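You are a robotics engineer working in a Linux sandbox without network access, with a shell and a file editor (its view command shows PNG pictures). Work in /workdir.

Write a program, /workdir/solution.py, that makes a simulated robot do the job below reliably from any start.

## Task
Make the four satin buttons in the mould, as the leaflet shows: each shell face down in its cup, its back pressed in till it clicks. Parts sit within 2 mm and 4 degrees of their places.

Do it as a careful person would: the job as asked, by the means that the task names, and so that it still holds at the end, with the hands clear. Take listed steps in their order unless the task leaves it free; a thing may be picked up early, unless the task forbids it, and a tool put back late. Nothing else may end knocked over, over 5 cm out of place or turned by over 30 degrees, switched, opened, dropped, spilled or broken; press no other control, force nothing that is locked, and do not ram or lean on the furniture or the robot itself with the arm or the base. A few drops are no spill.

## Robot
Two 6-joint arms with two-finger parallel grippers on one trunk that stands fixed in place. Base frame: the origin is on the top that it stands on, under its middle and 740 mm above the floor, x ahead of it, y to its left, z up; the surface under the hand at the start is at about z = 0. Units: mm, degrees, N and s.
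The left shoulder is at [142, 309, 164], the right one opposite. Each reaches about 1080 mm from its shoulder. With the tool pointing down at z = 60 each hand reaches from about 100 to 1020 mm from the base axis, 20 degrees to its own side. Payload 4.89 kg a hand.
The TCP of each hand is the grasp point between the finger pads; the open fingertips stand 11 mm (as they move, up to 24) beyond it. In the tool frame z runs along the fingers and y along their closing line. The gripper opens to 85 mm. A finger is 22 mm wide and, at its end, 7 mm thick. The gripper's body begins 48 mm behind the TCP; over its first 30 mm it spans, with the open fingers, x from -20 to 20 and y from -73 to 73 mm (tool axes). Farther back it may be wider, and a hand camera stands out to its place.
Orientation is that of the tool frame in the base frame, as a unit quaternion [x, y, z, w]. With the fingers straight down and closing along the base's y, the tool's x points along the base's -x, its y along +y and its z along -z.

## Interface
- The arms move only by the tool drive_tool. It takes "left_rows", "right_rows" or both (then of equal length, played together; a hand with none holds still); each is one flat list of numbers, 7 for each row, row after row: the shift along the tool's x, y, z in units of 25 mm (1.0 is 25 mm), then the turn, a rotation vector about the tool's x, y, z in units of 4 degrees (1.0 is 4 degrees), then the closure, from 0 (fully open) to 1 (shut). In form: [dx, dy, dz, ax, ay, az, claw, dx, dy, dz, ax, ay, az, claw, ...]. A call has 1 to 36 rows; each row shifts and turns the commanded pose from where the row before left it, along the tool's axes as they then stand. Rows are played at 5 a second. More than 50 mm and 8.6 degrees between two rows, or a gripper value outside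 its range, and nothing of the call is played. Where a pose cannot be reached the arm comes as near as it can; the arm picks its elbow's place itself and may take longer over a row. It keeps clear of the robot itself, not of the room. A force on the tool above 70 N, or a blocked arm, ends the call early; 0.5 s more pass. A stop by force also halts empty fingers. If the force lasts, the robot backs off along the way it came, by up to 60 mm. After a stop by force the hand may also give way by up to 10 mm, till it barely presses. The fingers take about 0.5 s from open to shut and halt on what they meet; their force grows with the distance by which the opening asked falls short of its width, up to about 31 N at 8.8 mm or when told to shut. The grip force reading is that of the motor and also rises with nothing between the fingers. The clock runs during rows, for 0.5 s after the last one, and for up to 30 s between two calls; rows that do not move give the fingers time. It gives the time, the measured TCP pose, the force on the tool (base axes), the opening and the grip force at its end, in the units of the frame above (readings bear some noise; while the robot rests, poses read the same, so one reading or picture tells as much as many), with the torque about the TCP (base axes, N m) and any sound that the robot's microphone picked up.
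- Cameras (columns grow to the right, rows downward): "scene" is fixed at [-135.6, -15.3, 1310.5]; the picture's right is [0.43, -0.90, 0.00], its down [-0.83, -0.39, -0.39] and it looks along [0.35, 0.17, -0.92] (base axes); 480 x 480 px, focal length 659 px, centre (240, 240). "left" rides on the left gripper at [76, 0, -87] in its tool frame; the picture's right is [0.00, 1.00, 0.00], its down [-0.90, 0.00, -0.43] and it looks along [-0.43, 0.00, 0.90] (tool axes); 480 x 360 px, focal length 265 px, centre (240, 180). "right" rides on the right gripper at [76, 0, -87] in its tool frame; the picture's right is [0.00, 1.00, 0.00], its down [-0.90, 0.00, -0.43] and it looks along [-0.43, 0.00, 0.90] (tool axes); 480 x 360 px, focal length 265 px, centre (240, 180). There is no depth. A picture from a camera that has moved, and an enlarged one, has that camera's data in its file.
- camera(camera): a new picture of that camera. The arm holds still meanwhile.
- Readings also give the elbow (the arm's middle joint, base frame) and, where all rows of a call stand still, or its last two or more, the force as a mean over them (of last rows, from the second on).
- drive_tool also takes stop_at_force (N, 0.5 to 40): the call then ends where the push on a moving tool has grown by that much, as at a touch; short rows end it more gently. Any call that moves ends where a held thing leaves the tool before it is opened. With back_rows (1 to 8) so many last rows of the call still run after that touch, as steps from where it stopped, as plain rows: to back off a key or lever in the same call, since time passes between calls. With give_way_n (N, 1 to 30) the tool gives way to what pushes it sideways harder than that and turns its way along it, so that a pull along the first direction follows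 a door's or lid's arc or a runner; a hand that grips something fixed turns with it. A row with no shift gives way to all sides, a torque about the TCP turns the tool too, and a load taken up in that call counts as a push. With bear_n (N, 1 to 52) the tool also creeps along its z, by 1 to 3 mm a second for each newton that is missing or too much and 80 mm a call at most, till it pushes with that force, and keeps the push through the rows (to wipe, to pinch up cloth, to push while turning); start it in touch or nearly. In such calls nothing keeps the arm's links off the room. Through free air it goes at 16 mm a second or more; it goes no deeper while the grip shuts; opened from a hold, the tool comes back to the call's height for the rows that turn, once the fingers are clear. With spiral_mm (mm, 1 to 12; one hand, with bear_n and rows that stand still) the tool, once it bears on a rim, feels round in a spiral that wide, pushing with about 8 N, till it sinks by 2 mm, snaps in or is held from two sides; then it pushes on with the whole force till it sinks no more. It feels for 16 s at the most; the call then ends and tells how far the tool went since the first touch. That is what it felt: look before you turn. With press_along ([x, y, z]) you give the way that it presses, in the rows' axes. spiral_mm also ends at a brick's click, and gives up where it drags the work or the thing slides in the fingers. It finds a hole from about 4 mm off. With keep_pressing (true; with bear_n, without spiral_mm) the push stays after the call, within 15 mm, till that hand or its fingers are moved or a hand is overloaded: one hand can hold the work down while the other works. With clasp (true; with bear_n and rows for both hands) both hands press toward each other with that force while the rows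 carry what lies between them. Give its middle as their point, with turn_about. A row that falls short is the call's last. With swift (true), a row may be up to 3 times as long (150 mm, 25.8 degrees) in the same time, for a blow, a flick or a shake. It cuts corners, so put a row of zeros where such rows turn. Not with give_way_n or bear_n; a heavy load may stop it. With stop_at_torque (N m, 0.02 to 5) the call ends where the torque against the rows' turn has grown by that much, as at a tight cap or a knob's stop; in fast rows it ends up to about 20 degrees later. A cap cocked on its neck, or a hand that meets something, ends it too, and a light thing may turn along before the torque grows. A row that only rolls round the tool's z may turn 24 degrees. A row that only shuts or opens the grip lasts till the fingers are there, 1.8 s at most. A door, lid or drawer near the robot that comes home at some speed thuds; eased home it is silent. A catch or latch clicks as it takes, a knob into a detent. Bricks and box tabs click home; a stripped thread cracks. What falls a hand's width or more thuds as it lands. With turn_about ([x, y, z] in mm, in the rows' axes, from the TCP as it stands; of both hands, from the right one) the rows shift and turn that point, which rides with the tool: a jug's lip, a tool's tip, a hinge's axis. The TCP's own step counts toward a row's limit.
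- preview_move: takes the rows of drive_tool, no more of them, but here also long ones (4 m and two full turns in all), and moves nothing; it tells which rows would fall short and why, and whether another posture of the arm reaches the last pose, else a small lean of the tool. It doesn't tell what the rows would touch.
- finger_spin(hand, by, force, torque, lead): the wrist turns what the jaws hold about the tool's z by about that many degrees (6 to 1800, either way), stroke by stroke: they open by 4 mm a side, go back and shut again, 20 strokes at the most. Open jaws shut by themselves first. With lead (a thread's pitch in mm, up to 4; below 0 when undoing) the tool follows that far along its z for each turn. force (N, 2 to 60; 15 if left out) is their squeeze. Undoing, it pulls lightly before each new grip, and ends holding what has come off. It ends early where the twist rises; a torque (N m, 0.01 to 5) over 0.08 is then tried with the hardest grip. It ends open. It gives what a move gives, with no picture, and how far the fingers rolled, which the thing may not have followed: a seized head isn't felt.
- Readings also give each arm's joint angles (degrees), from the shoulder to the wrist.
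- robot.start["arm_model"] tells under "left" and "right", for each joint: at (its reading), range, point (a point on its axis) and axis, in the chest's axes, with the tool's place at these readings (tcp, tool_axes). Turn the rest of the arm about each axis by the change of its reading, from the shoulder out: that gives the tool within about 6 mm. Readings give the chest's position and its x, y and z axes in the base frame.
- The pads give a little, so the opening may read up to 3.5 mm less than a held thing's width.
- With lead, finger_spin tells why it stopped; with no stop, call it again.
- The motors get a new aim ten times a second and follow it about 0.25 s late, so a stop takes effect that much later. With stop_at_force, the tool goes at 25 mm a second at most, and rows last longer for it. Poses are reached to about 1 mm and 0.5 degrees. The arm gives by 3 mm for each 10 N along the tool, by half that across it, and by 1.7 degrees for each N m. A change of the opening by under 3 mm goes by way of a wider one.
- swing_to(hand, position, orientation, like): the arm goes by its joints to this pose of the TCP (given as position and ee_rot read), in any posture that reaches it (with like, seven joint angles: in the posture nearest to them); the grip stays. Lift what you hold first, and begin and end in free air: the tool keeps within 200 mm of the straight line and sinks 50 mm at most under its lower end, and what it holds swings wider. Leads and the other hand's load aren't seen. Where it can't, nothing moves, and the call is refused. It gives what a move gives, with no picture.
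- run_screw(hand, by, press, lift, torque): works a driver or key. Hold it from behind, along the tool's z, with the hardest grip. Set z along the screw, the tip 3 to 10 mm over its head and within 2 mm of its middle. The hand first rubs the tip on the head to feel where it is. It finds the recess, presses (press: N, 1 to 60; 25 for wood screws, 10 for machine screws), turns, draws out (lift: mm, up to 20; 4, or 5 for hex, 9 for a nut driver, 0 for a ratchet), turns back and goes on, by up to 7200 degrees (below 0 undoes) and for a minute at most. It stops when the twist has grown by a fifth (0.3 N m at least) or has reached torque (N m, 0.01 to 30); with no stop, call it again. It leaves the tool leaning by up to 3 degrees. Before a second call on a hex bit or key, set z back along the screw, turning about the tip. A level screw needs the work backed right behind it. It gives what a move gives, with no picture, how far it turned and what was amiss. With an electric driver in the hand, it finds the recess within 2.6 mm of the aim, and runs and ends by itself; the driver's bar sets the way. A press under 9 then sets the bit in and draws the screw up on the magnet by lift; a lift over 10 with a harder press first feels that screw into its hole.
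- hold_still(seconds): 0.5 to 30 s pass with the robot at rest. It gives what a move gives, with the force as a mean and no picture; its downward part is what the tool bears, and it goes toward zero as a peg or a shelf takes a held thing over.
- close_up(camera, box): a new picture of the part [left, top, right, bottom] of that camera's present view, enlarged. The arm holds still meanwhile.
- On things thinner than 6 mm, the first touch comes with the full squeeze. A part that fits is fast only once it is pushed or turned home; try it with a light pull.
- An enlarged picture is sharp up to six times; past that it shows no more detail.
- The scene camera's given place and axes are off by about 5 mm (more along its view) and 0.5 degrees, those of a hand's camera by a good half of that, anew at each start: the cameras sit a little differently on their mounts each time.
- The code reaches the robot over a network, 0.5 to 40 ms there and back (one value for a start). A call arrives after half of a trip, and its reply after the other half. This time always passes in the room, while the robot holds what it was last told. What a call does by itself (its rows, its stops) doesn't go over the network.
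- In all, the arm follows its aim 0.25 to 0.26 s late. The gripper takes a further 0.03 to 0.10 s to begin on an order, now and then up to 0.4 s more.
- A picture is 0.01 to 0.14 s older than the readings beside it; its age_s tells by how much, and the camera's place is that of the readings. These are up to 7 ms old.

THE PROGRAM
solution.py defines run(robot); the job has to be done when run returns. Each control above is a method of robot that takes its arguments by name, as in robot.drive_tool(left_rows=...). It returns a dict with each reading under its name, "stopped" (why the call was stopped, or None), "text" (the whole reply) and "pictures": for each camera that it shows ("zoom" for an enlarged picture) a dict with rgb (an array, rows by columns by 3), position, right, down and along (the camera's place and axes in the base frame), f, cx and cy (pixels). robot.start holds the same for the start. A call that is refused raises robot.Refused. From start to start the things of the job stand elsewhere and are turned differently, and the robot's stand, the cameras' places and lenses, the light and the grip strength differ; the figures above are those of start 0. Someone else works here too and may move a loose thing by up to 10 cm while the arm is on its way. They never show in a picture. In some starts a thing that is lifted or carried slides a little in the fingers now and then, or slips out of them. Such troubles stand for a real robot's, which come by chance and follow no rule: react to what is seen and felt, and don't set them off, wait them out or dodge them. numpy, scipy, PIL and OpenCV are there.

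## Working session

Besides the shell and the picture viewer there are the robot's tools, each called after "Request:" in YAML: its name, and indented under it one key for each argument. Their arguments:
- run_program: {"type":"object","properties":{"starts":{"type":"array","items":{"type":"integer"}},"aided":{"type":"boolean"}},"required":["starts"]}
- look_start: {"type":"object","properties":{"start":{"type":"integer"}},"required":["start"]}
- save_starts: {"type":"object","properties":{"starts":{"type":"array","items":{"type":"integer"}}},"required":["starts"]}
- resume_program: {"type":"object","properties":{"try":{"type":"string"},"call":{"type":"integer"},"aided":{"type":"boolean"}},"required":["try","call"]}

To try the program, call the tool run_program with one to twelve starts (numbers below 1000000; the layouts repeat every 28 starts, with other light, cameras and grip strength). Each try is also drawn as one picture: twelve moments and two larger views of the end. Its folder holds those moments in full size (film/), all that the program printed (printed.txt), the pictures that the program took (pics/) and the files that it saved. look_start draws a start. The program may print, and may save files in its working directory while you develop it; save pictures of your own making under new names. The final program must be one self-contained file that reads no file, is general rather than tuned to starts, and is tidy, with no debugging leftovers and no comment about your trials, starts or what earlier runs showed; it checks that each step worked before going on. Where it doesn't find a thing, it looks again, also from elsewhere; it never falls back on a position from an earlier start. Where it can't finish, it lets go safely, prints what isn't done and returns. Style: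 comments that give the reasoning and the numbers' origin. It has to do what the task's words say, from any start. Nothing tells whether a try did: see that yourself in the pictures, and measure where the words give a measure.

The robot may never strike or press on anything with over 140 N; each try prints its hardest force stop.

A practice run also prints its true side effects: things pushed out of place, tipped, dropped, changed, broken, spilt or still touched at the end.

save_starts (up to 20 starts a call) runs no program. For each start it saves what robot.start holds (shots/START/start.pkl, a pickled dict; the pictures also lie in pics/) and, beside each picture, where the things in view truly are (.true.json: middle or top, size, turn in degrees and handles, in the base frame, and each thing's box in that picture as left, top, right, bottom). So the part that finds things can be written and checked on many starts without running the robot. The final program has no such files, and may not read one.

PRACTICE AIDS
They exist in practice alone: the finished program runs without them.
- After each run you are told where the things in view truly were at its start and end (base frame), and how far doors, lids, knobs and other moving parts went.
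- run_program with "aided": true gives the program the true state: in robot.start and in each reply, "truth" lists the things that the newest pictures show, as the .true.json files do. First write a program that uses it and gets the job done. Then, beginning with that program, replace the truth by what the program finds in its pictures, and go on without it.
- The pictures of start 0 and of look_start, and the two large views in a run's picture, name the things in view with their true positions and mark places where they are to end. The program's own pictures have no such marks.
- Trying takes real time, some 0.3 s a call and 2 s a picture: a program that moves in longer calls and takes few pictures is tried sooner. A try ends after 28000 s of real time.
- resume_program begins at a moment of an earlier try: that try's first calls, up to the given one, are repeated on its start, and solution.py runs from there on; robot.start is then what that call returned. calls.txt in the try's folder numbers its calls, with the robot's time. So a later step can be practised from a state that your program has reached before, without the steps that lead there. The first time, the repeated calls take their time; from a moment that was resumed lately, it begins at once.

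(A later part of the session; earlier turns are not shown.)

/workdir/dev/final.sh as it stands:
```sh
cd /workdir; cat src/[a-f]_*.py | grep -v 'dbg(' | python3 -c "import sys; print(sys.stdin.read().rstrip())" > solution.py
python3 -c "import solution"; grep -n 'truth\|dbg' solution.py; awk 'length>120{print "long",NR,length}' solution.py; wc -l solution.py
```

```bash
cd /workdir; cat src/d_plan.py; cat dev/res.sh dev/build.sh dev/resume.py
```

```text
# --- Keeping clear -----------------------------------------------------------

TRAVEL_Z = 76.0     # a carried part then passes 7 mm or more over a finished button
HIGH_Z = 400.0      # over all that stands on the tables; the leaflets reach 300
WRIST_RANGE = 168.0     # the last joint stops at 175 degrees
SIDE = {"left": 1.0, "right": -1.0}
CAMERA = (76.0, 0.0, -87.0)     # in the tool frame


def closure_for(opening):
    """The closure that gives this opening; read off the gripper."""
    return float(np.interp(opening, [0, 13.3, 21.3, 29.9, 38.2, 47.2, 60.2, 85],
                           [1.0, 0.85, 0.75, 0.65, 0.55, 0.45, 0.3, 0.0]))


def tool_axes(yaw):
    cos, sin = unit(yaw)
    return np.array([[-cos, -sin, 0.0], [-sin, cos, 0.0], [0.0, 0.0, -1.0]])


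def to_segment(points, a, b):
    a, line = np.asarray(a, float), np.subtract(b, a)
    share = np.clip((points - a) @ line / (line @ line), 0, 1)
    return np.linalg.norm(points - a - share[..., None] * line, axis=-1)


def to_box(points, middle, heading, half_size):
    along = unit(heading)
    local = points - middle
    local = np.stack([local[..., :2] @ along, local[..., :2] @ [-along[1], along[0]], local[..., 2]], -1)
    outside = np.abs(local) - half_size
    return np.linalg.norm(np.maximum(outside, 0), axis=-1) + np.minimum(outside.max(axis=-1), 0)


def to_bracket(points):
    """Distance from the bracket on top of the mast's foot, which overhangs the mat."""
    return to_box(points, (-5, 0, 90), 0, (87, 27, 12))


def in_sight(place, poses):
    """Whether the hand's camera sees past that bracket from all these poses.
    At the bracket's height, the rays to a part's edge pass within 10 mm of that to its middle."""
    eyes = np.array([pose[:3] + tool_axes(pose[3]) @ CAMERA for pose in poses])
    return to_bracket(np.linspace(eyes, place, 30)).min() > 10


class Arm:
    """An arm as a chain of balls, with its lengths taken from the arm model."""

    def __init__(self, name, model, chest):
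        base, shoulder, _, elbow, wrist_1, wrist_2, wrist_3 = np.array(model["point"]) + chest
        across = np.array(model["axis"][1])

        def in_plane(line):
            return float(np.linalg.norm(line - (line @ across) * across))

        self.side, self.base = SIDE[name], base
        self.forearm_out = abs((wrist_1 - base) @ across)
        self.hand_out = abs((wrist_3 - base) @ across)
        self.upper, self.fore = in_plane(elbow - shoulder), in_plane(wrist_1 - elbow)
        self.hand_ahead = distance(wrist_3, wrist_2)
        self.wrist_height = wrist_2[2] - chest[2] - model["tcp"][2]

    def heading(self, places):
        """Where the arm points when its hand is at these places."""
        line = places[..., :2] - self.base[:2]
        reach = np.maximum(np.linalg.norm(line, axis=-1), self.hand_out)
        return bearing(line) + self.side * np.degrees(np.arcsin(self.hand_out / reach))

    def yaws(self, place):
        """The ways in which the hand can be turned there."""
        return self.heading(place) + np.arange(-150, 151, 6)

    def balls(self, poses, opening):
        """Middles and radii of the balls at each pose, and how far within reach it is."""
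        heading = self.heading(poses)
        ahead = np.pad(unit(heading), ((0, 0), (0, 1)))
        inward = np.pad(unit(heading - 90 * self.side), ((0, 0), (0, 1)))
        wrist_3 = poses[:, :3] + self.wrist_height * UP
        wrist_2 = wrist_3 - self.hand_ahead * ahead
        wrist_1 = wrist_2 - (self.hand_out - self.forearm_out) * inward
        root = self.base + self.forearm_out * inward
        out, rise = np.sum((wrist_1 - root) * ahead, axis=1), wrist_1[:, 2] - root[:, 2]
        span = np.hypot(out, rise)
        fold = (self.upper ** 2 + span ** 2 - self.fore ** 2) / (2 * self.upper * span)
        lift = np.arctan2(rise, out) + np.arccos(np.clip(fold, -1, 1))
        elbow = root + self.upper * (np.cos(lift)[:, None] * ahead + np.sin(lift)[:, None] * UP)
        # At its limit of 164 degrees the elbow leaves a span of 120 mm.
        slack = np.where((out > 0) & (np.abs(poses[:, 3] - heading) < WRIST_RANGE),
                         np.minimum(span - 123, self.upper + self.fore - 4 - span), -np.inf)

        # The links' and housings' radii are measured in pictures of the robot.
        links = [(wrist_1, elbow, 45, 6), (wrist_1 - 20 * inward, wrist_2, 44, 4),
                 (wrist_2 - 20 * ahead, wrist_3, 44, 3), (wrist_3 + 20 * UP, poses[:, :3] + 95 * UP, 44, 4)]
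        middles = [a + share * (b - a) for a, b, _, count in links for share in np.linspace(0, 1, count)]
        radii = [radius for _, _, radius, count in links for _ in range(count)]

        # Camera, knuckles, pads and fingertips, as x, y, z in the tool frame and radius.
        half, tip = opening / 2, fingertips(opening)
        gripper = [(76, 0, -95, 28), (50, 0, -115, 25)]
        for y in (-1, 1):
            gripper += [(0, y * 52, -65, 23), (0, y * (half + 20), -32, 20), (0, y * (half + 7), tip - 24, 13),
                        (-6, y * (half + 4), tip - 6, 6), (6, y * (half + 4), tip - 6, 6)]
        x_axis = np.pad(-unit(poses[:, 3]), ((0, 0), (0, 1)))
        y_axis = np.pad(unit(poses[:, 3] + 90), ((0, 0), (0, 1)))
        middles += [poses[:, :3] + x * x_axis + y * y_axis - z * UP for x, y, z, _ in gripper]
        radii += [ball[3] for ball in gripper]
        return np.stack(middles, 1), np.array(radii, float), slack


class Table:
    """What stands where, and which ways are clear."""

    def __init__(self, arms):
        self.arms = arms
        self.leaflet = None
        self.cups = []
        self.parts = []

    def mould(self):
        """The middle of the mould, halfway between its outermost rims, and the direction of its row."""
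        first, last = self.cups[0].foot, self.cups[-1].foot
        heading = float(bearing(first - last))
        return ((first + last)[:2] + (LARGE_CUP.radius - SMALL_CUP.radius) * unit(heading)) / 2, heading

    def beside_mould(self, points):
        middle, heading = self.mould()
        return to_box(points * (1, 1, 0), (*middle, 0), heading, (*BOARD_HALF_SIZE, np.inf))

    def tabs(self):
        middle, heading = self.mould()
        reach = (BOARD_HALF_SIZE[0] + 8) * unit(heading)
        return [Thing(TAB, np.append(middle + end * reach, 0.0)) for end in (-1, 1)]

    def steps_left(self):
        """In the leaflet's order: all shells and then all backs, the large ones first."""
        return [(cup, kinds[cup.kind]) for kinds in (SHELL_FOR, BACK_FOR) for cup in self.cups
                if kinds[cup.kind] not in cup.holds]

    def missing(self):
        """The kinds of part that are neither in the mould nor known to lie somewhere."""
        wanted = Counter(kind for _, kind in self.steps_left())
        return list(wanted - Counter(part.kind for part in self.parts))

    def all_parts(self):
        return self.parts + [Thing(kind, cup.seat(kind)) for cup in self.cups for kind in cup.holds]

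    def lookalikes(self, kind):
        """The known things that could pass for a part of this kind. For a back, only a shell's bare middle could."""
        return self.tabs() + [Thing(replace(part.kind, radius=part.kind.radius - 5.5), part.foot)
                              if kind in BACKS and part.kind in SHELLS else part for part in self.all_parts()]

    def highest(self):
        """The top of the mould with what is in it."""
        return max([BUTTON_TOP] + [part.foot[2] + BACK_HEIGHT for part in self.all_parts() if part.kind in BACKS])

    def low_things(self, place, yaw, inner, outer):
        """The height of each piece of the mould and the parts, and its gap to fingers
        that reach from `inner` to `outer` mm on both sides of a place."""
        swept = np.linspace(inner, outer, 8)
        x, y = np.meshgrid(np.linspace(-11, 11, 7), np.append(swept, -swept))
        points = place + np.stack([x, y, 0 * x], -1) @ tool_axes(yaw).T
        things = [(BOARD_TOP, self.beside_mould(points).min())]
        for thing in self.cups + self.tabs() + self.all_parts():
            gap = np.linalg.norm(points[..., :2] - thing.foot[:2], axis=-1).min()
            things.append((thing.foot[2] + thing.kind.top, gap - thing.kind.radius))
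            if thing.kind in BACKS:
                things.append((thing.foot[2] + BACK_HEIGHT, gap - SHANK_RADIUS))
        return things

    def crowding(self, place, yaw, opening, tip_z):
        """A cost for the low things within 10 mm of the fingers, which are 12 mm thick at their height."""
        things = self.low_things(place, yaw, opening / 2, opening / 2 + 12)
        return sum(max(10 - gap, 0) ** 2 / 5 for top, gap in things if top > tip_z - 0.5)

    def height_under(self, part, yaw, opening):
        """The top of the highest thing under fingers that close on a part."""
        things = self.low_things(part.foot, yaw, part.kind.radius - 3, opening / 2 + 7)
        return max([top for top, gap in things if gap < 2], default=0.0)

    def clearance(self, arm, poses, opening):
        """Room to spare at each pose, from the end of the arm's reach and from the high things, beyond
        a margin: 10 mm from the leaflet, which tips easily, and 20 mm from the arms' bases."""
        points, radii, slack = arm.balls(poses, opening)
        # The mast between the arms: its foot, its bracket and its leaning pole. These
        # shapes are generous: preview_move objects only from 35 mm inside them.
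        mast = np.minimum.reduce([to_segment(points, (0, 0, 0), (0, 0, 45)) - MAST_FOOT_RADIUS,
                                  to_bracket(points),
                                  to_segment(points, (6, 0, 100), (-190, 0, 800)) - 18])
        gaps = [radii + 0.3 * (mast - radii + 30)]
        gaps += [to_segment(points, other.base * (1, 1, 0), other.base + 15 * UP) - 88
                 for other in self.arms.values()]
        if self.leaflet:
            gaps.append(self.leaflet.gap(points) - 10)
        return np.minimum((np.minimum.reduce(gaps) - radii).min(axis=1), slack)

    def way_clearance(self, arm, poses, opening):
        legs = [np.linspace(a, b, 2 + int(np.abs(b - a).max() / 12)) for a, b in zip(poses, poses[1:])]
        return float(self.clearance(arm, np.vstack(legs), opening).min())

    def route(self, arm, start, goal, opening):
        """Waypoints to the goal: straight on if that is clear, else round by
        the nearest place from which it is, and turning the hand there."""
        ends = self.clearance(arm, np.array([start, goal]), opening).min()
        enough = min(ends, 8.0) - 2.0
        if self.way_clearance(arm, [start, goal], opening) >= enough:
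            return [goal]
        places = [start[:2], goal[:2]] + [(x, y) for x in range(150, 401, 50) for y in range(-200, 501, 50)]
        height = max(start[2], goal[2])
        for place in sorted(places, key=lambda place: distance(place, start) + distance(place, goal)):
            way = [np.array([*place, height, start[3]]), np.array([*place, height, goal[3]]), goal]
            if self.way_clearance(arm, [start] + way, opening) >= enough:
                return way
        return None


cd /workdir; cat src/[a-f]_*.py dev/debug.py dev/resume.py > solution.py; sed -i "s/^FROM = .*/FROM = \"$1\"/; s/^HOLDS = .*/HOLDS = $2/" solution.py; python3 -c "import solution"
cd /workdir; cat src/[a-f]_*.py dev/debug.py > solution.py; python3 -c "import solution"


HOLDS = 1
spy_run = run
plain_survey = Job.survey


def held_survey(self):
    import re
    hand, table = self.hand, self.table
    line = [l for l in open("/workdir/runs/" + FROM + "/log.txt") if "calibrated" in l][0]
    hand.mount = np.array([float(x) for x in line[line.index("[", 3) + 1:line.index("]", 6)].split()])
    table.cups = [Thing(k, np.append(c, BOARD_TOP)) for k, c in zip((LARGE_CUP, LARGE_CUP, SMALL_CUP, SMALL_CUP), eval(line[line.index("[["):]))]
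    views = list(itertools.islice(self.overviews(), 3))
    hand.grey, hand.calibrated = grey_of(views), True
    table.leaflet = find_leaflet(views, hand.grey)
    for cup, count in zip(table.cups, HOLDS):
        cup.holds[:] = [SHELL_FOR[cup.kind], BACK_FOR[cup.kind]][:count]


FROM = "034_start100"
Job.survey = held_survey


def run(robot):
    import pickle
    st = pickle.load(open("/workdir/shots/0/start.pkl", "rb"))
    now = robot.hold_still(seconds=0.5)
    pics = {k: robot.camera(camera=k)["pictures"][k] for k in ("left", "right")}

    class R:
        start, Refused = {**st, **now, "pictures": pics}, robot.Refused
        def __getattr__(self, name): return getattr(robot, name)
    spy_run(R())
```

```bash
cd /workdir; ls runs | tail -30; sh dev/res.sh 040_start114 "(2,2,2,1)"; grep -n "^FROM\|^HOLDS" solution.py
```

```text
049_start213
049_start214
049_start215
049_start216
049_start217
049_start218
049_start219
049_start220
049_start221
049_start222
049_start223
050_start224
050_start225
050_start226
050_start227
051_start142
051_start143
051_start146
051_start151
051_start156
052_start117
052_start118
052_start119
052_start120
052_start121
052_start122
053_start117
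053_start123
053_start138
054_start118
1401:HOLDS = (2,2,2,1)
1419:FROM = "040_start114"
```

Request:
resume_program:
  try: "040_start114"
  call: 561
  aided: true

```text
start 114: the program ran to its end; ended at 675 s after 157 calls; force stops 0; side effects: none; picture: runs/055_start114/film.png
truly, at the start (base frame, mm): large satin button shell middle [180.0, 139.0, 6.0], turned 28.0 degrees; large satin button shell middle [386.0, -130.0, 6.0], turned 169.0 degrees; small satin button shell middle [371.0, 70.0, 6.0], turned -4.0 degrees; small satin button shell middle [407.0, 358.0, 6.0], turned 36.0 degrees; large button back middle [326.0, -140.0, 7.0], turned -159.0 degrees; large button back middle [375.0, 3.0, 7.0], turned 162.0 degrees; small button back middle [302.0, 245.0, 7.0], turned -62.0 degrees; leaflet middle [547.0, 106.0, 133.0], turned -93.0 degrees; cloth weight middle [480.0, -365.0, 15.0], turned 90.0 degrees; gold cuff button middle [595.0, 585.0, 6.0], turned 90.0 degrees; flap template middle [300.0, -245.0, 11.0], turned -178.0 degrees; black ostrich plume middle [526.0, 622.0, 6.0], turned 179.0 degrees; cloth weight middle [480.0, -440.0, 15.0], turned 90.0 degrees; collar template middle [315.0, -350.0, 11.0], turned 2.0 degrees; black ostrich plume middle [448.0, 622.0, 6.0], turned -178.0 degrees; white ostrich plume middle [378.0, 622.0, 6.0], turned 177.0 degrees
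truly, at the end (base frame, mm): large satin button shell middle [310.0, 96.0, 24.0], turned 25.0 degrees; large satin button shell middle [310.0, 160.0, 24.0], turned 169.0 degrees; small satin button shell middle [310.0, 38.0, 24.0], turned 0.0 degrees; small satin button shell middle [310.0, -16.0, 24.0], turned 36.0 degrees; large button back middle [310.0, 160.0, 32.0], turned -161.0 degrees; large button back middle [310.0, 96.0, 32.0], turned 167.0 degrees; small button back middle [310.0, 38.0, 32.0], turned 79.0 degrees; small button back middle [310.0, -16.0, 32.0], turned 102.0 degrees; leaflet middle [547.0, 106.0, 133.0], turned -93.0 degrees
Trouble: a small back did not lie ready where it had been seen
Four buttons are made.
```

```bash
cd /workdir; cat runs/055_start114/log.txt | cut -c1-220; sh dev/res.sh 040_start116 "(1,1,0,0)"
```

```text
[17] spot False 0.75 [310. -54.] None []
[27] spot False 0.8 [278.  22.] ('small back', array([279.4,  23.5,   0. ])) [('smalln back', [276.0, 19.0, 23.0], 0)]
[27] pick small back [279.4  23.5   0. ]
[29]  approach right 0
[30]  seen None [('smalln back', [276.0, 19.0, 23.0], 0)]
[33] match small back [279.  23.  26.] (0.9304314851760864, array([274.90440438,  18.97691658,  26.        ]))
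[36] match small back [275.  19.  10.] (0.9410834312438965, array([277.90440438,  18.97691658,  10.        ]))
[39] retrieve small back [277.9  19.   10. ] [('smalln back', [276.0, 19.0, 23.0], 0)]
[41]  approach right 0
[50]  gripped 11.5 24.0
[54]  approach right 0
[71]  set down [225.31548754  34.21848228   0.        ] [('smalln back', [224.0, 34.0, 7.0], 0)]
[72] TROUBLE a small back did not lie ready where it had been seen [ 2.25e+02  3.48e+01  7.48e+01 -2.00e-01] 0.1 [('large shell', [310.0, 96.0, 24.0], 0), ('large shell', [310.0, 160.0, 24.0], 0), ('small shell', [310.0,
[76] spot False 0.93 [224.  34.] ('small back', array([223.9,  34.5,   0. ])) [('smalln back', [224.0, 34.0, 7.0], 0)]
[76] pick small back [223.9  34.5   0. ]
[78]  approach right 90
[79]  seen ('small back', array([223.5,  34. ,   0. ])) [('smalln back', [224.0, 34.0, 7.0], 0)]
[81]  seen ('small back', array([223.6,  33.9,   0. ])) [('smalln back', [224.0, 34.0, 7.0], 0)]
[90]  approach right 90
[92]  hold [-0.4 -0.  29. ] w 11.6 ('true', [0.2, 0.5, 0.0], 0)
[99]  down [-0.1 -0.4  0. ] True 11.6
[100]  pressed [-0.  -0.4  0. ] True
[109]  flat small back -0.1 True 3.2
[111]  placed [-0.8 -0.5] [('small shell', [310.0, -16.0, 24.0], 0), ('smalln back', [310.0, -16.0, 32.0], 0)]
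[111] settle large back [309.6 160.6  25. ] [('large shell', [310.0, 160.0, 24.0], 0), ('largen back', [310.0, 160.0, 32.0], 0)]
[113]  approach right 90
[118]  flat large back -0.2 True 3.0
[120]  placed [ 0.3 -0.6] [('large shell', [310.0, 160.0, 24.0], 0), ('largen back', [310.0, 160.0, 32.0], 0)]
[120] settle large back [310.   96.4  25. ] [('large shell', [310.0, 96.0, 24.0], 0), ('largen back', [310.0, 96.0, 32.0], 0)]
[122]  approach right 93
[128]  flat large back 0.1 True 2.9
[130]  placed [-0.8 -0.7] [('large shell', [310.0, 96.0, 24.0], 0), ('largen back', [310.0, 96.0, 32.0], 0)]
[130] settle small back [310.4  38.2  25. ] [('small shell', [310.0, 38.0, 24.0], 0), ('smalln back', [310.0, 38.0, 32.0], 0)]
[132]  approach right 94
[140]  flat small back 0.0 True 3.6
[142]  placed [-0.9 -0.4] [('small shell', [310.0, 38.0, 24.0], 0), ('smalln back', [310.0, 38.0, 32.0], 0)]
[142] settle small back [310.6 -15.7  25. ] [('small shell', [310.0, -16.0, 24.0], 0), ('smalln back', [310.0, -16.0, 32.0], 0)]
[144]  approach right 96
[150]  flat small back -0.1 True 2.8
[152]  placed [-1.4 -0.6] [('small shell', [310.0, -16.0, 24.0], 0), ('smalln back', [310.0, -16.0, 32.0], 0)]
```

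Request:
resume_program:
  try: "040_start116"
  call: 231
  aided: true

```text
start 116: the program ran to its end; ended at 577 s after 360 calls; force stops 0; side effects: none; picture: runs/056_start116/film.png
truly, at the start (base frame, mm): large satin button shell middle [256.0, 276.0, 6.0], turned 40.0 degrees; large satin button shell middle [119.0, 146.0, 6.0], turned 164.0 degrees; small satin button shell middle [71.0, 211.0, 6.0], turned -121.0 degrees; small satin button shell middle [265.0, -138.0, 6.0], turned -159.0 degrees; large button back middle [126.0, 21.0, 7.0], turned 88.0 degrees; large button back middle [389.0, 294.0, 7.0], turned -58.0 degrees; small button back middle [393.0, -106.0, 7.0], turned 173.0 degrees; small button back middle [226.0, -59.0, 7.0], turned 130.0 degrees; leaflet middle [545.0, -21.0, 133.0], turned -90.0 degrees; gold cuff button middle [595.0, 585.0, 6.0], turned 90.0 degrees; black ostrich plume middle [526.0, 622.0, 6.0], turned 179.0 degrees; black ostrich plume middle [448.0, 622.0, 6.0], turned -178.0 degrees; leaflet middle [691.0, 880.0, 149.0], turned -90.0 degrees; flap template middle [300.0, -245.0, 11.0], turned -178.0 degrees
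truly, at the end (base frame, mm): large satin button shell middle [310.0, 160.0, 24.0], turned 41.0 degrees; large satin button shell middle [310.0, 96.0, 24.0], turned 165.0 degrees; small satin button shell middle [310.0, -16.0, 24.0], turned -123.0 degrees; small satin button shell middle [310.0, 38.0, 24.0], turned -162.0 degrees; large button back middle [310.0, 160.0, 32.0], turned 90.0 degrees; large button back middle [310.0, 96.0, 32.0], turned -57.0 degrees; small button back middle [310.0, -16.0, 32.0], turned 171.0 degrees; small button back middle [310.0, 38.0, 32.0], turned 130.0 degrees; leaflet middle [545.0, -21.0, 133.0], turned -90.0 degrees
Trouble: a small shell did not lie ready where it had been seen
Trouble: a small shell did not lie ready where it had been seen
Four buttons are made.
```

```bash
cd /workdir; head -40 runs/056_start116/log.txt | cut -c1-200; sh dev/res.sh 040_start111 "(1,1,0,0)"
```

```text
[17] spot False 0.93 [388. 292.] ('large back', array([388.1, 294.3,   0. ])) [('largen back', [389.0, 294.0, 7.0], 0)]
[18] spot False 0.93 [126.  20.] ('large back', array([125.1,  20.1,   0. ])) [('largen back', [126.0, 21.0, 7.0], 0)]
[19] spot False 0.93 [226. -60.] ('small back', array([225.5, -59.8,   0. ])) [('smalln back', [226.0, -59.0, 7.0], 0)]
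[20] spot False 0.92 [ 392. -108.] ('small back', array([ 392.7, -106.5,    0. ])) [('smalln back', [393.0, -106.0, 7.0], 0)]
[21] spot False 0.84 [276. -56.] ('small shell', array([277. , -57.5,   0. ])) [('small shell', [278.0, -58.0, 10.0], 36)]
[22] spot False 0.67 [310. -54.] None []
[26] spot False 0.92 [ 68. 210.] ('small shell', array([ 70.4, 209.9,   0. ])) [('small shell', [71.0, 211.0, 6.0], 0)]
[26] pick small shell [277.  -57.5   0. ]
[28]  approach right 41
[29]  seen None [('small shell', [278.0, -58.0, 10.0], 36)]
[32] match small shell [277. -58.  10.] (0.6029134392738342, array([277.41029491, -58.13717836,  10.        ]))
[35] match small shell [277. -58.  10.] (0.6007501482963562, array([277.41029491, -58.33717836,  10.        ]))
[38] retrieve small shell [277.4 -58.3  10. ] [('small shell', [278.0, -58.0, 10.0], 36)]
[40]  approach right 59
[54]  gripped 29.2 6.0
[58]  approach right 60
[76]  set down [224.98581922  34.05735378   0.        ] [('small shell', [227.0, 36.0, 6.0], 0)]
[77] TROUBLE a small shell did not lie ready where it had been seen [225.7  33.7  76.6  60. ] 0.0 [('large shell', [310.0, 160.0, 24.0], 0), ('large shell', [310.0, 96.0, 24.0], 0)]
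[81] spot False 0.95 [226.  38.] ('small shell', array([226.7,  36. ,   0. ])) [('small shell', [227.0, 36.0, 6.0], 0)]
[82] spot False 0.94 [126.  20.] ('large back', array([125.1,  20.4,   0. ])) [('largen back', [126.0, 21.0, 7.0], 0)]
[83] spot False 0.93 [226. -60.] ('small back', array([225.5, -59.5,   0. ])) [('smalln back', [226.0, -59.0, 7.0], 0)]
[84] spot False 0.92 [ 392. -106.] ('small back', array([ 392.7, -106.1,    0. ])) [('smalln back', [393.0, -106.0, 7.0], 0)]
[85] spot False 0.76 [310. -54.] None []
[89] spot False 0.94 [388. 292.] ('large back', array([388.5, 294.2,   0. ])) [('largen back', [389.0, 294.0, 7.0], 0)]
[90] spot False 0.92 [ 68. 210.] ('small shell', array([ 70.5, 210. ,   0. ])) [('small shell', [71.0, 211.0, 6.0], 0)]
[90] pick small shell [226.7  36.    0. ]
[92]  approach right 90
[93]  seen ('small shell', array([227.2,  35.5,   0. ])) [('small shell', [227.0, 36.0, 6.0], 0)]
[95]  seen None []
[99] match small shell [227.  36.  10.] (0.0, array([227.24265118,  35.52855744,  10.        ]))
[100] TROUBLE a small shell did not lie ready where it had been seen [226.7  80.  110.9  90. ] 42.7 [('large shell', [310.0, 160.0, 24.0], 0), ('large shell', [310.0, 96.0, 24.0], 0)]
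[104] spot False 0.93 [126.  20.] ('large back', array([125.3,  20.4,   0. ])) [('largen back', [126.0, 21.0, 7.0], 0)]
[105] spot False 0.92 [226. -60.] ('small back', array([225.7, -59.5,   0. ])) [('smalln back', [226.0, -59.0, 7.0], 0)]
[106] spot False 0.92 [ 392. -106.] ('small back', array([ 392.9, -106.2,    0. ])) [('smalln back', [393.0, -106.0, 7.0], 0)]
[107] spot False 0.72 [310. -54.] None []
[111] spot False 0.95 [200. 130.] ('small shell', array([201.1, 129.4,   0. ])) [('small shell', [201.0, 130.0, 6.0], 0)]
[112] spot False 0.92 [ 68. 212.] ('small shell', array([ 70.2, 210.1,   0. ])) [('small shell', [71.0, 211.0, 6.0], 0)]
[116] spot False 0.95 [388. 294.] ('large back', array([388.7, 294.5,   0. ])) [('largen back', [389.0, 294.0, 7.0], 0)]
[116] pick small shell [201.1 129.4   0. ]
[118]  approach right 92
```

Request:
resume_program:
  try: "040_start111"
  call: 486
  aided: true

```text
start 111: the program ran to its end; ended at 818 s after 346 calls; force stops 0; side effects: none; picture: runs/057_start111/film.png
truly, at the start (base frame, mm): large satin button shell middle [406.0, 290.0, 6.0], turned -3.0 degrees; large satin button shell middle [106.0, 63.0, 6.0], turned 34.0 degrees; small satin button shell middle [409.0, 55.0, 6.0], turned 16.0 degrees; small satin button shell middle [257.0, 244.0, 6.0], turned 84.0 degrees; large button back middle [108.0, -65.0, 7.0], turned -27.0 degrees; large button back middle [141.0, 129.0, 7.0], turned 176.0 degrees; small button back middle [230.0, 142.0, 7.0], turned -157.0 degrees; leaflet middle [553.0, 52.0, 133.0], turned -88.0 degrees; gold cuff button middle [595.0, 585.0, 6.0], turned 90.0 degrees; black ostrich plume middle [526.0, 622.0, 6.0], turned 179.0 degrees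; black ostrich plume middle [448.0, 622.0, 6.0], turned -178.0 degrees; cloth weight middle [480.0, -365.0, 15.0], turned 90.0 degrees; white ostrich plume middle [378.0, 622.0, 6.0], turned 177.0 degrees; collar template middle [315.0, -350.0, 11.0], turned 2.0 degrees
truly, at the end (base frame, mm): large satin button shell middle [310.0, 96.0, 24.0], turned -7.0 degrees; large satin button shell middle [310.0, 160.0, 24.0], turned 34.0 degrees; small satin button shell middle [310.0, 38.0, 24.0], turned 12.0 degrees; small satin button shell middle [310.0, -16.0, 24.0], turned 79.0 degrees; large button back middle [310.0, 160.0, 32.0], turned -27.0 degrees; large button back middle [310.0, 96.0, 32.0], turned 177.0 degrees; small button back middle [310.0, 38.0, 32.0], turned 139.0 degrees; small button back middle [310.0, -16.0, 32.0], turned -158.0 degrees; leaflet middle [553.0, 52.0, 133.0], turned -88.0 degrees
Four buttons are made.
```

```bash
cd /workdir; sh dev/final.sh; python3 -m pyflakes solution.py 2>/dev/null | head; cp solution.py final_v2.py; diff final_v1.py final_v2.py; grep -n "open(\|pickle\|imwrite\|save" solution.py
```

```text
1314 solution.py
490a491
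> CAMERA = (76.0, 0.0, -87.0)     # in the tool frame
517a519,530
> def to_bracket(points):
>     """Distance from the bracket on top of the mast's foot, which overhangs the mat."""
>     return to_box(points, (-5, 0, 90), 0, (87, 27, 12))
> 
> 
> def in_sight(place, poses):
>     """Whether the hand's camera sees past that bracket from all these poses.
>     At the bracket's height, the rays to a part's edge pass within 10 mm of that to its middle."""
>     eyes = np.array([pose[:3] + tool_axes(pose[3]) @ CAMERA for pose in poses])
>     return to_bracket(np.linspace(eyes, place, 30)).min() > 10
> 
> 
659c672
<                                   to_box(points, (-5, 0, 90), 0, (87, 27, 12)),
---
>                                   to_bracket(points),
789a803,807
>     def close_slowly(self, opening):
>         """For a part that lies askew, and may wedge under the fingertips."""
>         self.play([[0.0] * 6 + [closure_for(width)] for width in np.arange(self.opening, opening, -4.0)])
>         self.set_opening(opening)
> 
906a925
>                 cost += 0 if in_sight(place, poses) else 15
932,933c951,953
<             pose = np.array([*place[:2] + 45 * unit(yaw), 110.0, yaw])
<             if self.table.clearance(hand.arm, pose[None], hand.opening)[0] > 0 and self.go(*pose):
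---
>             poses = np.array([[*place[:2] + 45 * unit(yaw), 110.0, yaw]])
>             room = self.table.clearance(hand.arm, poses, hand.opening)[0]
>             if room > 0 and in_sight(place, poses) and self.go(*poses[0]):
936a957,960
>     def measure_from_above(self, kind, guess):
>         view = self.look_down(guess)
>         return view and measure(view, self.hand.grey, kind, guess, 4.0)
> 
998,999c1022
<             view = self.look_down(cup.seat(kind))
<             foot = view and measure(view, hand.grey, kind, cup.seat(kind), 4.0)
---
>             foot = self.measure_from_above(kind, cup.seat(kind))
1135a1159,1160
>         if flat and foot is None:
>             foot = self.measure_from_above(kind, seat)      # there the hand doesn't shade it
1174,1176c1199,1201
<         hand.set_opening(stray.kind.grip)
<         if not hand.holding:
<             hand.set_opening(0.0)
---
>         hand.close_slowly(stray.kind.grip)
>         if not hand.holding and hand.opening > 0:
>             hand.close_slowly(0.0)
```

Request:
run_program:
  starts: [300,301,302,303,304,305,306,307,308,309,310,311]

```text
start 300: the program ran to its end; ended at 398 s after 362 calls; force stops 0; side effects: none; picture: runs/058_start300/film.png
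truly, at the start (base frame, mm): large satin button shell middle [403.0, 230.0, 6.0], turned 147.0 degrees; large satin button shell middle [231.0, 54.0, 6.0], turned -105.0 degrees; small satin button shell middle [198.0, 175.0, 6.0], turned -72.0 degrees; small satin button shell middle [131.0, 137.0, 6.0], turned -121.0 degrees; large button back middle [207.0, -46.0, 7.0], turned 93.0 degrees; small button back middle [155.0, 48.0, 7.0], turned -132.0 degrees; small button back middle [411.0, 133.0, 7.0], turned -56.0 degrees; gold cuff button middle [595.0, 585.0, 6.0], turned 90.0 degrees; leaflet middle [546.0, 143.0, 133.0], turned -91.0 degrees; black ostrich plume middle [526.0, 622.0, 6.0], turned 179.0 degrees; black ostrich plume middle [448.0, 622.0, 6.0], turned -178.0 degrees; white ostrich plume middle [378.0, 622.0, 6.0], turned 177.0 degrees; cloth weight middle [480.0, -365.0, 15.0], turned 90.0 degrees
truly, at the end (base frame, mm): large satin button shell middle [310.0, 96.0, 24.0], turned 159.0 degrees; large satin button shell middle [310.0, 160.0, 24.0], turned -103.0 degrees; small satin button shell middle [310.0, 38.0, 24.0], turned -66.0 degrees; small satin button shell middle [310.0, -16.0, 24.0], turned -122.0 degrees; large button back middle [310.0, 96.0, 32.0], turned -77.0 degrees; large button back middle [310.0, 160.0, 32.0], turned 95.0 degrees; small button back middle [310.0, 38.0, 32.0], turned -131.0 degrees; small button back middle [310.0, -16.0, 32.0], turned -59.0 degrees; leaflet middle [546.0, 143.0, 133.0], turned -91.0 degrees
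Trouble: a large back slipped out of the fingers
Four buttons are made.

start 301: the program ran to its end; ended at 375 s after 337 calls; force stops 0; side effects: none; picture: runs/058_start301/film.png
truly, at the start (base frame, mm): large satin button shell middle [325.0, 361.0, 6.0], turned 24.0 degrees; large satin button shell middle [226.0, 82.0, 6.0], turned 85.0 degrees; small satin button shell middle [228.0, 261.0, 6.0], turned -31.0 degrees; small satin button shell middle [372.0, 165.0, 6.0], turned -147.0 degrees; large button back middle [163.0, 98.0, 7.0], turned -44.0 degrees; large button back middle [180.0, 183.0, 7.0], turned 21.0 degrees; small button back middle [224.0, -1.0, 7.0], turned -48.0 degrees; small button back middle [380.0, 15.0, 7.0], turned 5.0 degrees; leaflet middle [547.0, 80.0, 133.0], turned -82.0 degrees; black ostrich plume middle [448.0, 672.0, 6.0], turned -178.0 degrees; black ostrich plume middle [526.0, 672.0, 6.0], turned 179.0 degrees; white ostrich plume middle [378.0, 672.0, 6.0], turned 177.0 degrees; gold cuff button middle [595.0, 635.0, 6.0], turned 90.0 degrees; flap template middle [300.0, -195.0, 11.0], turned -178.0 degrees; cloth weight middle [480.0, -315.0, 15.0], turned 90.0 degrees; leaflet middle [691.0, 930.0, 149.0], turned -90.0 degrees
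truly, at the end (base frame, mm): large satin button shell middle [310.0, 146.0, 24.0], turned 20.0 degrees; large satin button shell middle [310.0, 210.0, 24.0], turned 83.0 degrees; small satin button shell middle [310.0, 88.0, 24.0], turned -37.0 degrees; small satin button shell middle [310.0, 34.0, 24.0], turned -106.0 degrees; large button back middle [310.0, 146.0, 32.0], turned -46.0 degrees; large button back middle [310.0, 210.0, 32.0], turned 18.0 degrees; small button back middle [310.0, 88.0, 32.0], turned -51.0 degrees; small button back middle [310.0, 34.0, 32.0], turned 5.0 degrees; leaflet middle [547.0, 80.0, 133.0], turned -82.0 degrees
Four buttons are made.

start 302: the program ran to its end; ended at 389 s after 340 calls; force stops 0; side effects: none; picture: runs/058_start302/film.png
truly, at the start (base frame, mm): large satin button shell middle [388.0, 160.0, 6.0], turned 34.0 degrees; large satin button shell middle [281.0, -130.0, 6.0], turned -79.0 degrees; small satin button shell middle [302.0, 228.0, 6.0], turned 156.0 degrees; small satin button shell middle [277.0, 367.0, 6.0], turned -18.0 degrees; large button back middle [181.0, 160.0, 7.0], turned 63.0 degrees; large button back middle [360.0, 283.0, 7.0], turned -92.0 degrees; small button back middle [154.0, -35.0, 7.0], turned 152.0 degrees; small button back middle [179.0, 17.0, 7.0], turned -41.0 degrees; leaflet middle [548.0, 86.0, 133.0], turned -96.0 degrees; white ostrich plume middle [378.0, 622.0, 6.0], turned 177.0 degrees; black ostrich plume middle [448.0, 622.0, 6.0], turned -178.0 degrees; black ostrich plume middle [526.0, 622.0, 6.0], turned 179.0 degrees; gold cuff button middle [595.0, 585.0, 6.0], turned 90.0 degrees; flap template middle [300.0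, -245.0, 11.0], turned -178.0 degrees
truly, at the end (base frame, mm): large satin button shell middle [310.0, 96.0, 24.0], turned 33.0 degrees; large satin button shell middle [310.0, 160.0, 24.0], turned -81.0 degrees; small satin button shell middle [310.0, -16.0, 24.0], turned 157.0 degrees; small satin button shell middle [310.0, 38.0, 24.0], turned -14.0 degrees; large button back middle [310.0, 160.0, 32.0], turned 65.0 degrees; large button back middle [310.0, 96.0, 32.0], turned -94.0 degrees; small button back middle [310.0, -16.0, 32.0], turned 150.0 degrees; small button back middle [310.0, 38.0, 32.0], turned -41.0 degrees; leaflet middle [548.0, 86.0, 133.0], turned -96.0 degrees
Four buttons are made.

start 303: the program ran to its end; ended at 373 s after 335 calls; force stops 0; side effects: none; picture: runs/058_start303/film.png
truly, at the start (base frame, mm): large satin button shell middle [287.0, 333.0, 6.0], turned 147.0 degrees; large satin button shell middle [216.0, 146.0, 6.0], turned 178.0 degrees; small satin button shell middle [280.0, 241.0, 6.0], turned 23.0 degrees; small satin button shell middle [113.0, 187.0, 6.0], turned -170.0 degrees; large button back middle [368.0, -71.0, 7.0], turned -48.0 degrees; small button back middle [170.0, 17.0, 7.0], turned 147.0 degrees; small button back middle [58.0, 151.0, 7.0], turned 151.0 degrees; leaflet middle [528.0, 76.0, 133.0], turned -94.0 degrees; black ostrich plume middle [448.0, 622.0, 6.0], turned -178.0 degrees; black ostrich plume middle [526.0, 622.0, 6.0], turned 179.0 degrees; gold cuff button middle [595.0, 585.0, 6.0], turned 90.0 degrees; white ostrich plume middle [378.0, 622.0, 6.0], turned 177.0 degrees; flap template middle [300.0, -245.0, 11.0], turned -178.0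 degrees; leaflet middle [691.0, 880.0, 149.0], turned -90.0 degrees
truly, at the end (base frame, mm): large satin button shell middle [310.0, 96.0, 24.0], turned 147.0 degrees; large satin button shell middle [310.0, 160.0, 24.0], turned 177.0 degrees; small satin button shell middle [310.0, 38.0, 24.0], turned 21.0 degrees; small satin button shell middle [310.0, -16.0, 24.0], turned -171.0 degrees; large button back middle [310.0, 160.0, 32.0], turned -49.0 degrees; large button back middle [310.0, 96.0, 32.0], turned 105.0 degrees; small button back middle [310.0, 38.0, 32.0], turned 147.0 degrees; small button back middle [310.0, -16.0, 32.0], turned 153.0 degrees; leaflet middle [528.0, 76.0, 133.0], turned -94.0 degrees
Four buttons are made.

start 304: the program ran to its end; ended at 402 s after 355 calls; force stops 0; side effects: none; picture: runs/058_start304/film.png
truly, at the start (base frame, mm): large satin button shell middle [336.0, 373.0, 6.0], turned -8.0 degrees; large satin button shell middle [207.0, 145.0, 6.0], turned -34.0 degrees; small satin button shell middle [308.0, 475.0, 6.0], turned 133.0 degrees; small satin button shell middle [171.0, 253.0, 6.0], turned 106.0 degrees; large button back middle [258.0, -52.0, 7.0], turned 173.0 degrees; large button back middle [371.0, 238.0, 7.0], turned 110.0 degrees; small button back middle [198.0, 46.0, 7.0], turned -37.0 degrees; small button back middle [139.0, -36.0, 7.0], turned -165.0 degrees; leaflet middle [563.0, 160.0, 133.0], turned -83.0 degrees; flap template middle [300.0, -145.0, 11.0], turned -178.0 degrees; black ostrich plume middle [448.0, 722.0, 6.0], turned -178.0 degrees; white ostrich plume middle [378.0, 722.0, 6.0], turned 177.0 degrees; black ostrich plume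 middle [526.0, 722.0, 6.0], turned 179.0 degrees; gold cuff button middle [595.0, 685.0, 6.0], turned 90.0 degrees; collar template middle [315.0, -250.0, 11.0], turned 2.0 degrees; cloth weight middle [480.0, -265.0, 15.0], turned 90.0 degrees
truly, at the end (base frame, mm): large satin button shell middle [310.0, 196.0, 24.0], turned -9.0 degrees; large satin button shell middle [310.0, 260.0, 24.0], turned -36.0 degrees; small satin button shell middle [310.0, 84.0, 24.0], turned 133.0 degrees; small satin button shell middle [310.0, 138.0, 24.0], turned 105.0 degrees; large button back middle [310.0, 260.0, 32.0], turned 173.0 degrees; large button back middle [310.0, 196.0, 32.0], turned 113.0 degrees; small button back middle [310.0, 84.0, 32.0], turned -38.0 degrees; small button back middle [310.0, 138.0, 32.0], turned -173.0 degrees; leaflet middle [624.0, -535.0, 133.0], turned -90.0 degrees; cloth weight middle [480.0, -490.0, 15.0], turned 90.0 degrees; cloth weight middle [480.0, -415.0, 15.0], turned 90.0 degrees; leaflet middle [563.0, 160.0, 133.0], turned -83.0 degrees; cloth weight middle [480.0, -340.0, 15.0], turned 90.0 degrees
Four buttons are made.

start 305: the program ran to its end; ended at 375 s after 329 calls; force stops 0; side effects: none; picture: runs/058_start305/film.png
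truly, at the start (base frame, mm): large satin button shell middle [382.0, 201.0, 6.0], turned 31.0 degrees; large satin button shell middle [487.0, -108.0, 6.0], turned -169.0 degrees; small satin button shell middle [392.0, -59.0, 6.0], turned -68.0 degrees; small satin button shell middle [158.0, -130.0, 6.0], turned -101.0 degrees; large button back middle [235.0, 122.0, 7.0], turned -44.0 degrees; large button back middle [133.0, -13.0, 7.0], turned -67.0 degrees; small button back middle [202.0, 60.0, 7.0], turned 94.0 degrees; small button back middle [212.0, -8.0, 7.0], turned -79.0 degrees; leaflet middle [557.0, 163.0, 133.0], turned -84.0 degrees; gold cuff button middle [595.0, 585.0, 6.0], turned 90.0 degrees; black ostrich plume middle [526.0, 622.0, 6.0], turned 179.0 degrees; black ostrich plume middle [448.0, 622.0, 6.0], turned -178.0 degrees; white ostrich plume middle [378.0, 622.0, 6.0], turned 177.0 degrees; cloth weight middle [480.0, -365.0, 15.0], turned 90.0 degrees; flap template middle [300.0, -245.0, 11.0], turned -178.0 degrees
truly, at the end (base frame, mm): large satin button shell middle [310.0, 160.0, 24.0], turned 30.0 degrees; large satin button shell middle [310.0, 96.0, 24.0], turned -172.0 degrees; small satin button shell middle [310.0, 38.0, 24.0], turned -72.0 degrees; small satin button shell middle [310.0, -16.0, 24.0], turned -98.0 degrees; large button back middle [310.0, 96.0, 32.0], turned -47.0 degrees; large button back middle [310.0, 160.0, 32.0], turned -68.0 degrees; small button back middle [310.0, -16.0, 32.0], turned 96.0 degrees; small button back middle [310.0, 38.0, 32.0], turned -83.0 degrees; leaflet middle [557.0, 163.0, 133.0], turned -84.0 degrees
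Four buttons are made.

start 306: the program ran to its end; ended at 396 s after 345 calls; force stops 0; side effects: none; picture: runs/058_start306/film.png
truly, at the start (base frame, mm): large satin button shell middle [90.0, 68.0, 6.0], turned -137.0 degrees; large satin button shell middle [155.0, 257.0, 6.0], turned 67.0 degrees; small satin button shell middle [393.0, -90.0, 6.0], turned -162.0 degrees; small satin button shell middle [179.0, -11.0, 6.0], turned -91.0 degrees; large button back middle [217.0, -147.0, 7.0], turned 46.0 degrees; large button back middle [172.0, 105.0, 7.0], turned -30.0 degrees; small button back middle [130.0, -15.0, 7.0], turned -78.0 degrees; small button back middle [133.0, -113.0, 7.0], turned 66.0 degrees; leaflet middle [476.0, 188.0, 133.0], turned -86.0 degrees; leaflet middle [624.0, -635.0, 133.0], turned -90.0 degrees; cloth weight middle [480.0, -365.0, 15.0], turned 90.0 degrees; cloth weight middle [480.0, -440.0, 15.0], turned 90.0 degrees; cloth weight middle [480.0, -515.0, 15.0], turned 90.0 degrees; cloth weight middle [480.0, -590.0, 15.0], turned 90.0 degrees; gold cuff button middle [595.0, 585.0, 6.0], turned 90.0 degrees
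truly, at the end (base frame, mm): large satin button shell middle [310.0, 96.0, 24.0], turned -139.0 degrees; large satin button shell middle [310.0, 160.0, 24.0], turned 67.0 degrees; small satin button shell middle [310.0, 38.0, 24.0], turned -161.0 degrees; small satin button shell middle [310.0, -16.0, 24.0], turned -98.0 degrees; large button back middle [310.0, 96.0, 32.0], turned 45.0 degrees; large button back middle [310.0, 160.0, 32.0], turned -28.0 degrees; small button back middle [310.0, 38.0, 32.0], turned -82.0 degrees; small button back middle [310.0, -16.0, 32.0], turned 67.0 degrees; leaflet middle [476.0, 188.0, 133.0], turned -86.0 degrees
Four buttons are made.

start 307: the program ran to its end; ended at 380 s after 337 calls; force stops 0; side effects: none; picture: runs/058_start307/film.png
truly, at the start (base frame, mm): large satin button shell middle [406.0, 290.0, 6.0], turned -3.0 degrees; large satin button shell middle [106.0, 63.0, 6.0], turned 34.0 degrees; small satin button shell middle [409.0, 55.0, 6.0], turned 16.0 degrees; small satin button shell middle [257.0, 244.0, 6.0], turned 84.0 degrees; large button back middle [108.0, -65.0, 7.0], turned -27.0 degrees; large button back middle [141.0, 129.0, 7.0], turned 176.0 degrees; small button back middle [390.0, -55.0, 7.0], turned 137.0 degrees; small button back middle [230.0, 142.0, 7.0], turned -157.0 degrees; leaflet middle [553.0, 52.0, 133.0], turned -88.0 degrees; gold cuff button middle [595.0, 585.0, 6.0], turned 90.0 degrees; black ostrich plume middle [526.0, 622.0, 6.0], turned 179.0 degrees; black ostrich plume middle [448.0, 622.0, 6.0], turned -178.0 degrees; cloth weight middle [480.0, -365.0, 15.0], turned 90.0 degrees; flap template middle [300.0, -245.0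, 11.0], turned -178.0 degrees
truly, at the end (base frame, mm): large satin button shell middle [310.0, 160.0, 24.0], turned 0.0 degrees; large satin button shell middle [310.0, 96.0, 24.0], turned 35.0 degrees; small satin button shell middle [310.0, 38.0, 24.0], turned 34.0 degrees; small satin button shell middle [310.0, -16.0, 24.0], turned 80.0 degrees; large button back middle [310.0, 96.0, 32.0], turned -24.0 degrees; large button back middle [310.0, 160.0, 32.0], turned 178.0 degrees; small button back middle [310.0, 38.0, 32.0], turned 137.0 degrees; small button back middle [310.0, -16.0, 32.0], turned -158.0 degrees; leaflet middle [553.0, 52.0, 133.0], turned -88.0 degrees
Four buttons are made.

start 308: the program ran to its end; ended at 383 s after 340 calls; force stops 0; side effects: none; picture: runs/058_start308/film.png
truly, at the start (base frame, mm): large satin button shell middle [95.0, 177.0, 6.0], turned -109.0 degrees; large satin button shell middle [163.0, 323.0, 6.0], turned 40.0 degrees; small satin button shell middle [225.0, -16.0, 6.0], turned -20.0 degrees; small satin button shell middle [366.0, 242.0, 6.0], turned -96.0 degrees; large button back middle [161.0, 54.0, 7.0], turned -24.0 degrees; large button back middle [354.0, 349.0, 7.0], turned -138.0 degrees; small button back middle [228.0, 164.0, 7.0], turned -77.0 degrees; small button back middle [237.0, 39.0, 7.0], turned -41.0 degrees; leaflet middle [522.0, 208.0, 133.0], turned -93.0 degrees; black ostrich plume middle [448.0, 672.0, 6.0], turned -178.0 degrees; white ostrich plume middle [378.0, 672.0, 6.0], turned 177.0 degrees; black ostrich plume middle [526.0, 672.0, 6.0], turned 179.0 degrees; gold cuff button middle [595.0, 635.0, 6.0], turned 90.0 degrees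; flap template middle [300.0, -195.0, 11.0], turned -178.0 degrees
truly, at the end (base frame, mm): large satin button shell middle [310.0, 146.0, 24.0], turned -115.0 degrees; large satin button shell middle [310.0, 210.0, 24.0], turned 45.0 degrees; small satin button shell middle [310.0, 88.0, 24.0], turned -22.0 degrees; small satin button shell middle [310.0, 34.0, 24.0], turned -80.0 degrees; large button back middle [310.0, 210.0, 32.0], turned -21.0 degrees; large button back middle [310.0, 146.0, 32.0], turned -137.0 degrees; small button back middle [310.0, 34.0, 32.0], turned -72.0 degrees; small button back middle [310.0, 88.0, 32.0], turned -39.0 degrees; leaflet middle [522.0, 208.0, 133.0], turned -93.0 degrees
Four buttons are made.

start 309: the program ran to its end; ended at 396 s after 347 calls; force stops 0; side effects: none; picture: runs/058_start309/film.png
truly, at the start (base frame, mm): large satin button shell middle [220.0, 292.0, 6.0], turned 165.0 degrees; large satin button shell middle [148.0, 165.0, 6.0], turned -71.0 degrees; small satin button shell middle [393.0, 445.0, 6.0], turned 39.0 degrees; small satin button shell middle [195.0, 61.0, 6.0], turned -66.0 degrees; large button back middle [215.0, -50.0, 7.0], turned -76.0 degrees; large button back middle [399.0, 108.0, 7.0], turned 125.0 degrees; small button back middle [347.0, -42.0, 7.0], turned -129.0 degrees; small button back middle [342.0, -108.0, 7.0], turned -151.0 degrees; leaflet middle [544.0, 67.0, 133.0], turned -92.0 degrees; black ostrich plume middle [448.0, 672.0, 6.0], turned -178.0 degrees; black ostrich plume middle [526.0, 672.0, 6.0], turned 179.0 degrees; white ostrich plume middle [378.0, 672.0, 6.0], turned 177.0 degrees; gold cuff button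 middle [595.0, 635.0, 6.0], turned 90.0 degrees
truly, at the end (base frame, mm): large satin button shell middle [310.0, 146.0, 24.0], turned 162.0 degrees; large satin button shell middle [310.0, 210.0, 24.0], turned -71.0 degrees; small satin button shell middle [310.0, 34.0, 24.0], turned 36.0 degrees; small satin button shell middle [310.0, 88.0, 24.0], turned -68.0 degrees; large button back middle [310.0, 210.0, 32.0], turned -78.0 degrees; large button back middle [310.0, 146.0, 32.0], turned 125.0 degrees; small button back middle [310.0, 34.0, 32.0], turned -132.0 degrees; small button back middle [310.0, 88.0, 32.0], turned -148.0 degrees; leaflet middle [624.0, -585.0, 133.0], turned -90.0 degrees; cloth weight middle [480.0, -465.0, 15.0], turned 90.0 degrees; cloth weight middle [480.0, -540.0, 15.0], turned 90.0 degrees; leaflet middle [544.0, 67.0, 133.0], turned -92.0 degrees; cloth weight middle [480.0, -390.0, 15.0], turned 90.0 degrees; cloth weight middle [480.0, -315.0, 15.0], turned 90.0 degrees
Four buttons are made.

start 310: the program ran to its end; ended at 376 s after 331 calls; force stops 0; side effects: none; picture: runs/058_start310/film.png
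truly, at the start (base frame, mm): large satin button shell middle [180.0, 139.0, 6.0], turned 28.0 degrees; large satin button shell middle [386.0, -130.0, 6.0], turned 169.0 degrees; small satin button shell middle [371.0, 70.0, 6.0], turned -4.0 degrees; small satin button shell middle [407.0, 358.0, 6.0], turned 36.0 degrees; large button back middle [326.0, -140.0, 7.0], turned -159.0 degrees; large button back middle [375.0, 3.0, 7.0], turned 162.0 degrees; small button back middle [100.0, -9.0, 7.0], turned 85.0 degrees; small button back middle [302.0, 245.0, 7.0], turned -62.0 degrees; leaflet middle [547.0, 106.0, 133.0], turned -93.0 degrees; gold cuff button middle [595.0, 585.0, 6.0], turned 90.0 degrees; cloth weight middle [480.0, -365.0, 15.0], turned 90.0 degrees; flap template middle [300.0, -245.0, 11.0], turned -178.0 degrees; black ostrich plume middle [526.0, 622.0, 6.0], turned 179.0 degrees
truly, at the end (base frame, mm): large satin button shell middle [310.0, 160.0, 24.0], turned 31.0 degrees; large satin button shell middle [310.0, 96.0, 24.0], turned 173.0 degrees; small satin button shell middle [310.0, -16.0, 24.0], turned 40.0 degrees; small satin button shell middle [310.0, 38.0, 24.0], turned 38.0 degrees; large button back middle [310.0, 160.0, 32.0], turned -160.0 degrees; large button back middle [310.0, 96.0, 32.0], turned 160.0 degrees; small button back middle [310.0, 38.0, 32.0], turned 84.0 degrees; small button back middle [310.0, -16.0, 32.0], turned -61.0 degrees; leaflet middle [547.0, 106.0, 133.0], turned -93.0 degrees
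Four buttons are made.

start 311: the program ran to its end; ended at 433 s after 397 calls; force stops 0; side effects: none; picture: runs/058_start311/film.png
truly, at the start (base frame, mm): large satin button shell middle [146.0, 91.0, 6.0], turned -70.0 degrees; large satin button shell middle [229.0, -108.0, 6.0], turned 34.0 degrees; small satin button shell middle [247.0, 196.0, 6.0], turned 39.0 degrees; small satin button shell middle [102.0, -8.0, 6.0], turned -84.0 degrees; large button back middle [436.0, -182.0, 7.0], turned 5.0 degrees; large button back middle [376.0, 39.0, 7.0], turned -136.0 degrees; small button back middle [388.0, -103.0, 7.0], turned 134.0 degrees; small button back middle [275.0, 284.0, 7.0], turned -175.0 degrees; leaflet middle [562.0, 135.0, 133.0], turned -79.0 degrees; cloth weight middle [480.0, -365.0, 15.0], turned 90.0 degrees; cloth weight middle [480.0, -440.0, 15.0], turned 90.0 degrees; cloth weight middle [480.0, -515.0, 15.0], turned 90.0 degrees
truly, at the end (base frame, mm): large satin button shell middle [310.0, 160.0, 24.0], turned -68.0 degrees; large satin button shell middle [310.0, 96.0, 24.0], turned 34.0 degrees; small satin button shell middle [310.0, -16.0, 24.0], turned 29.0 degrees; small satin button shell middle [310.0, 38.0, 24.0], turned -84.0 degrees; large button back middle [310.0, 160.0, 32.0], turned -7.0 degrees; large button back middle [310.0, 96.0, 32.0], turned -128.0 degrees; small button back middle [310.0, 38.0, 32.0], turned 142.0 degrees; small button back middle [310.0, -16.0, 32.0], turned 180.0 degrees; leaflet middle [562.0, 135.0, 133.0], turned -79.0 degrees
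Trouble: a large back slipped out of the fingers
Trouble: a large back slipped out of the fingers
Four buttons are made.
```

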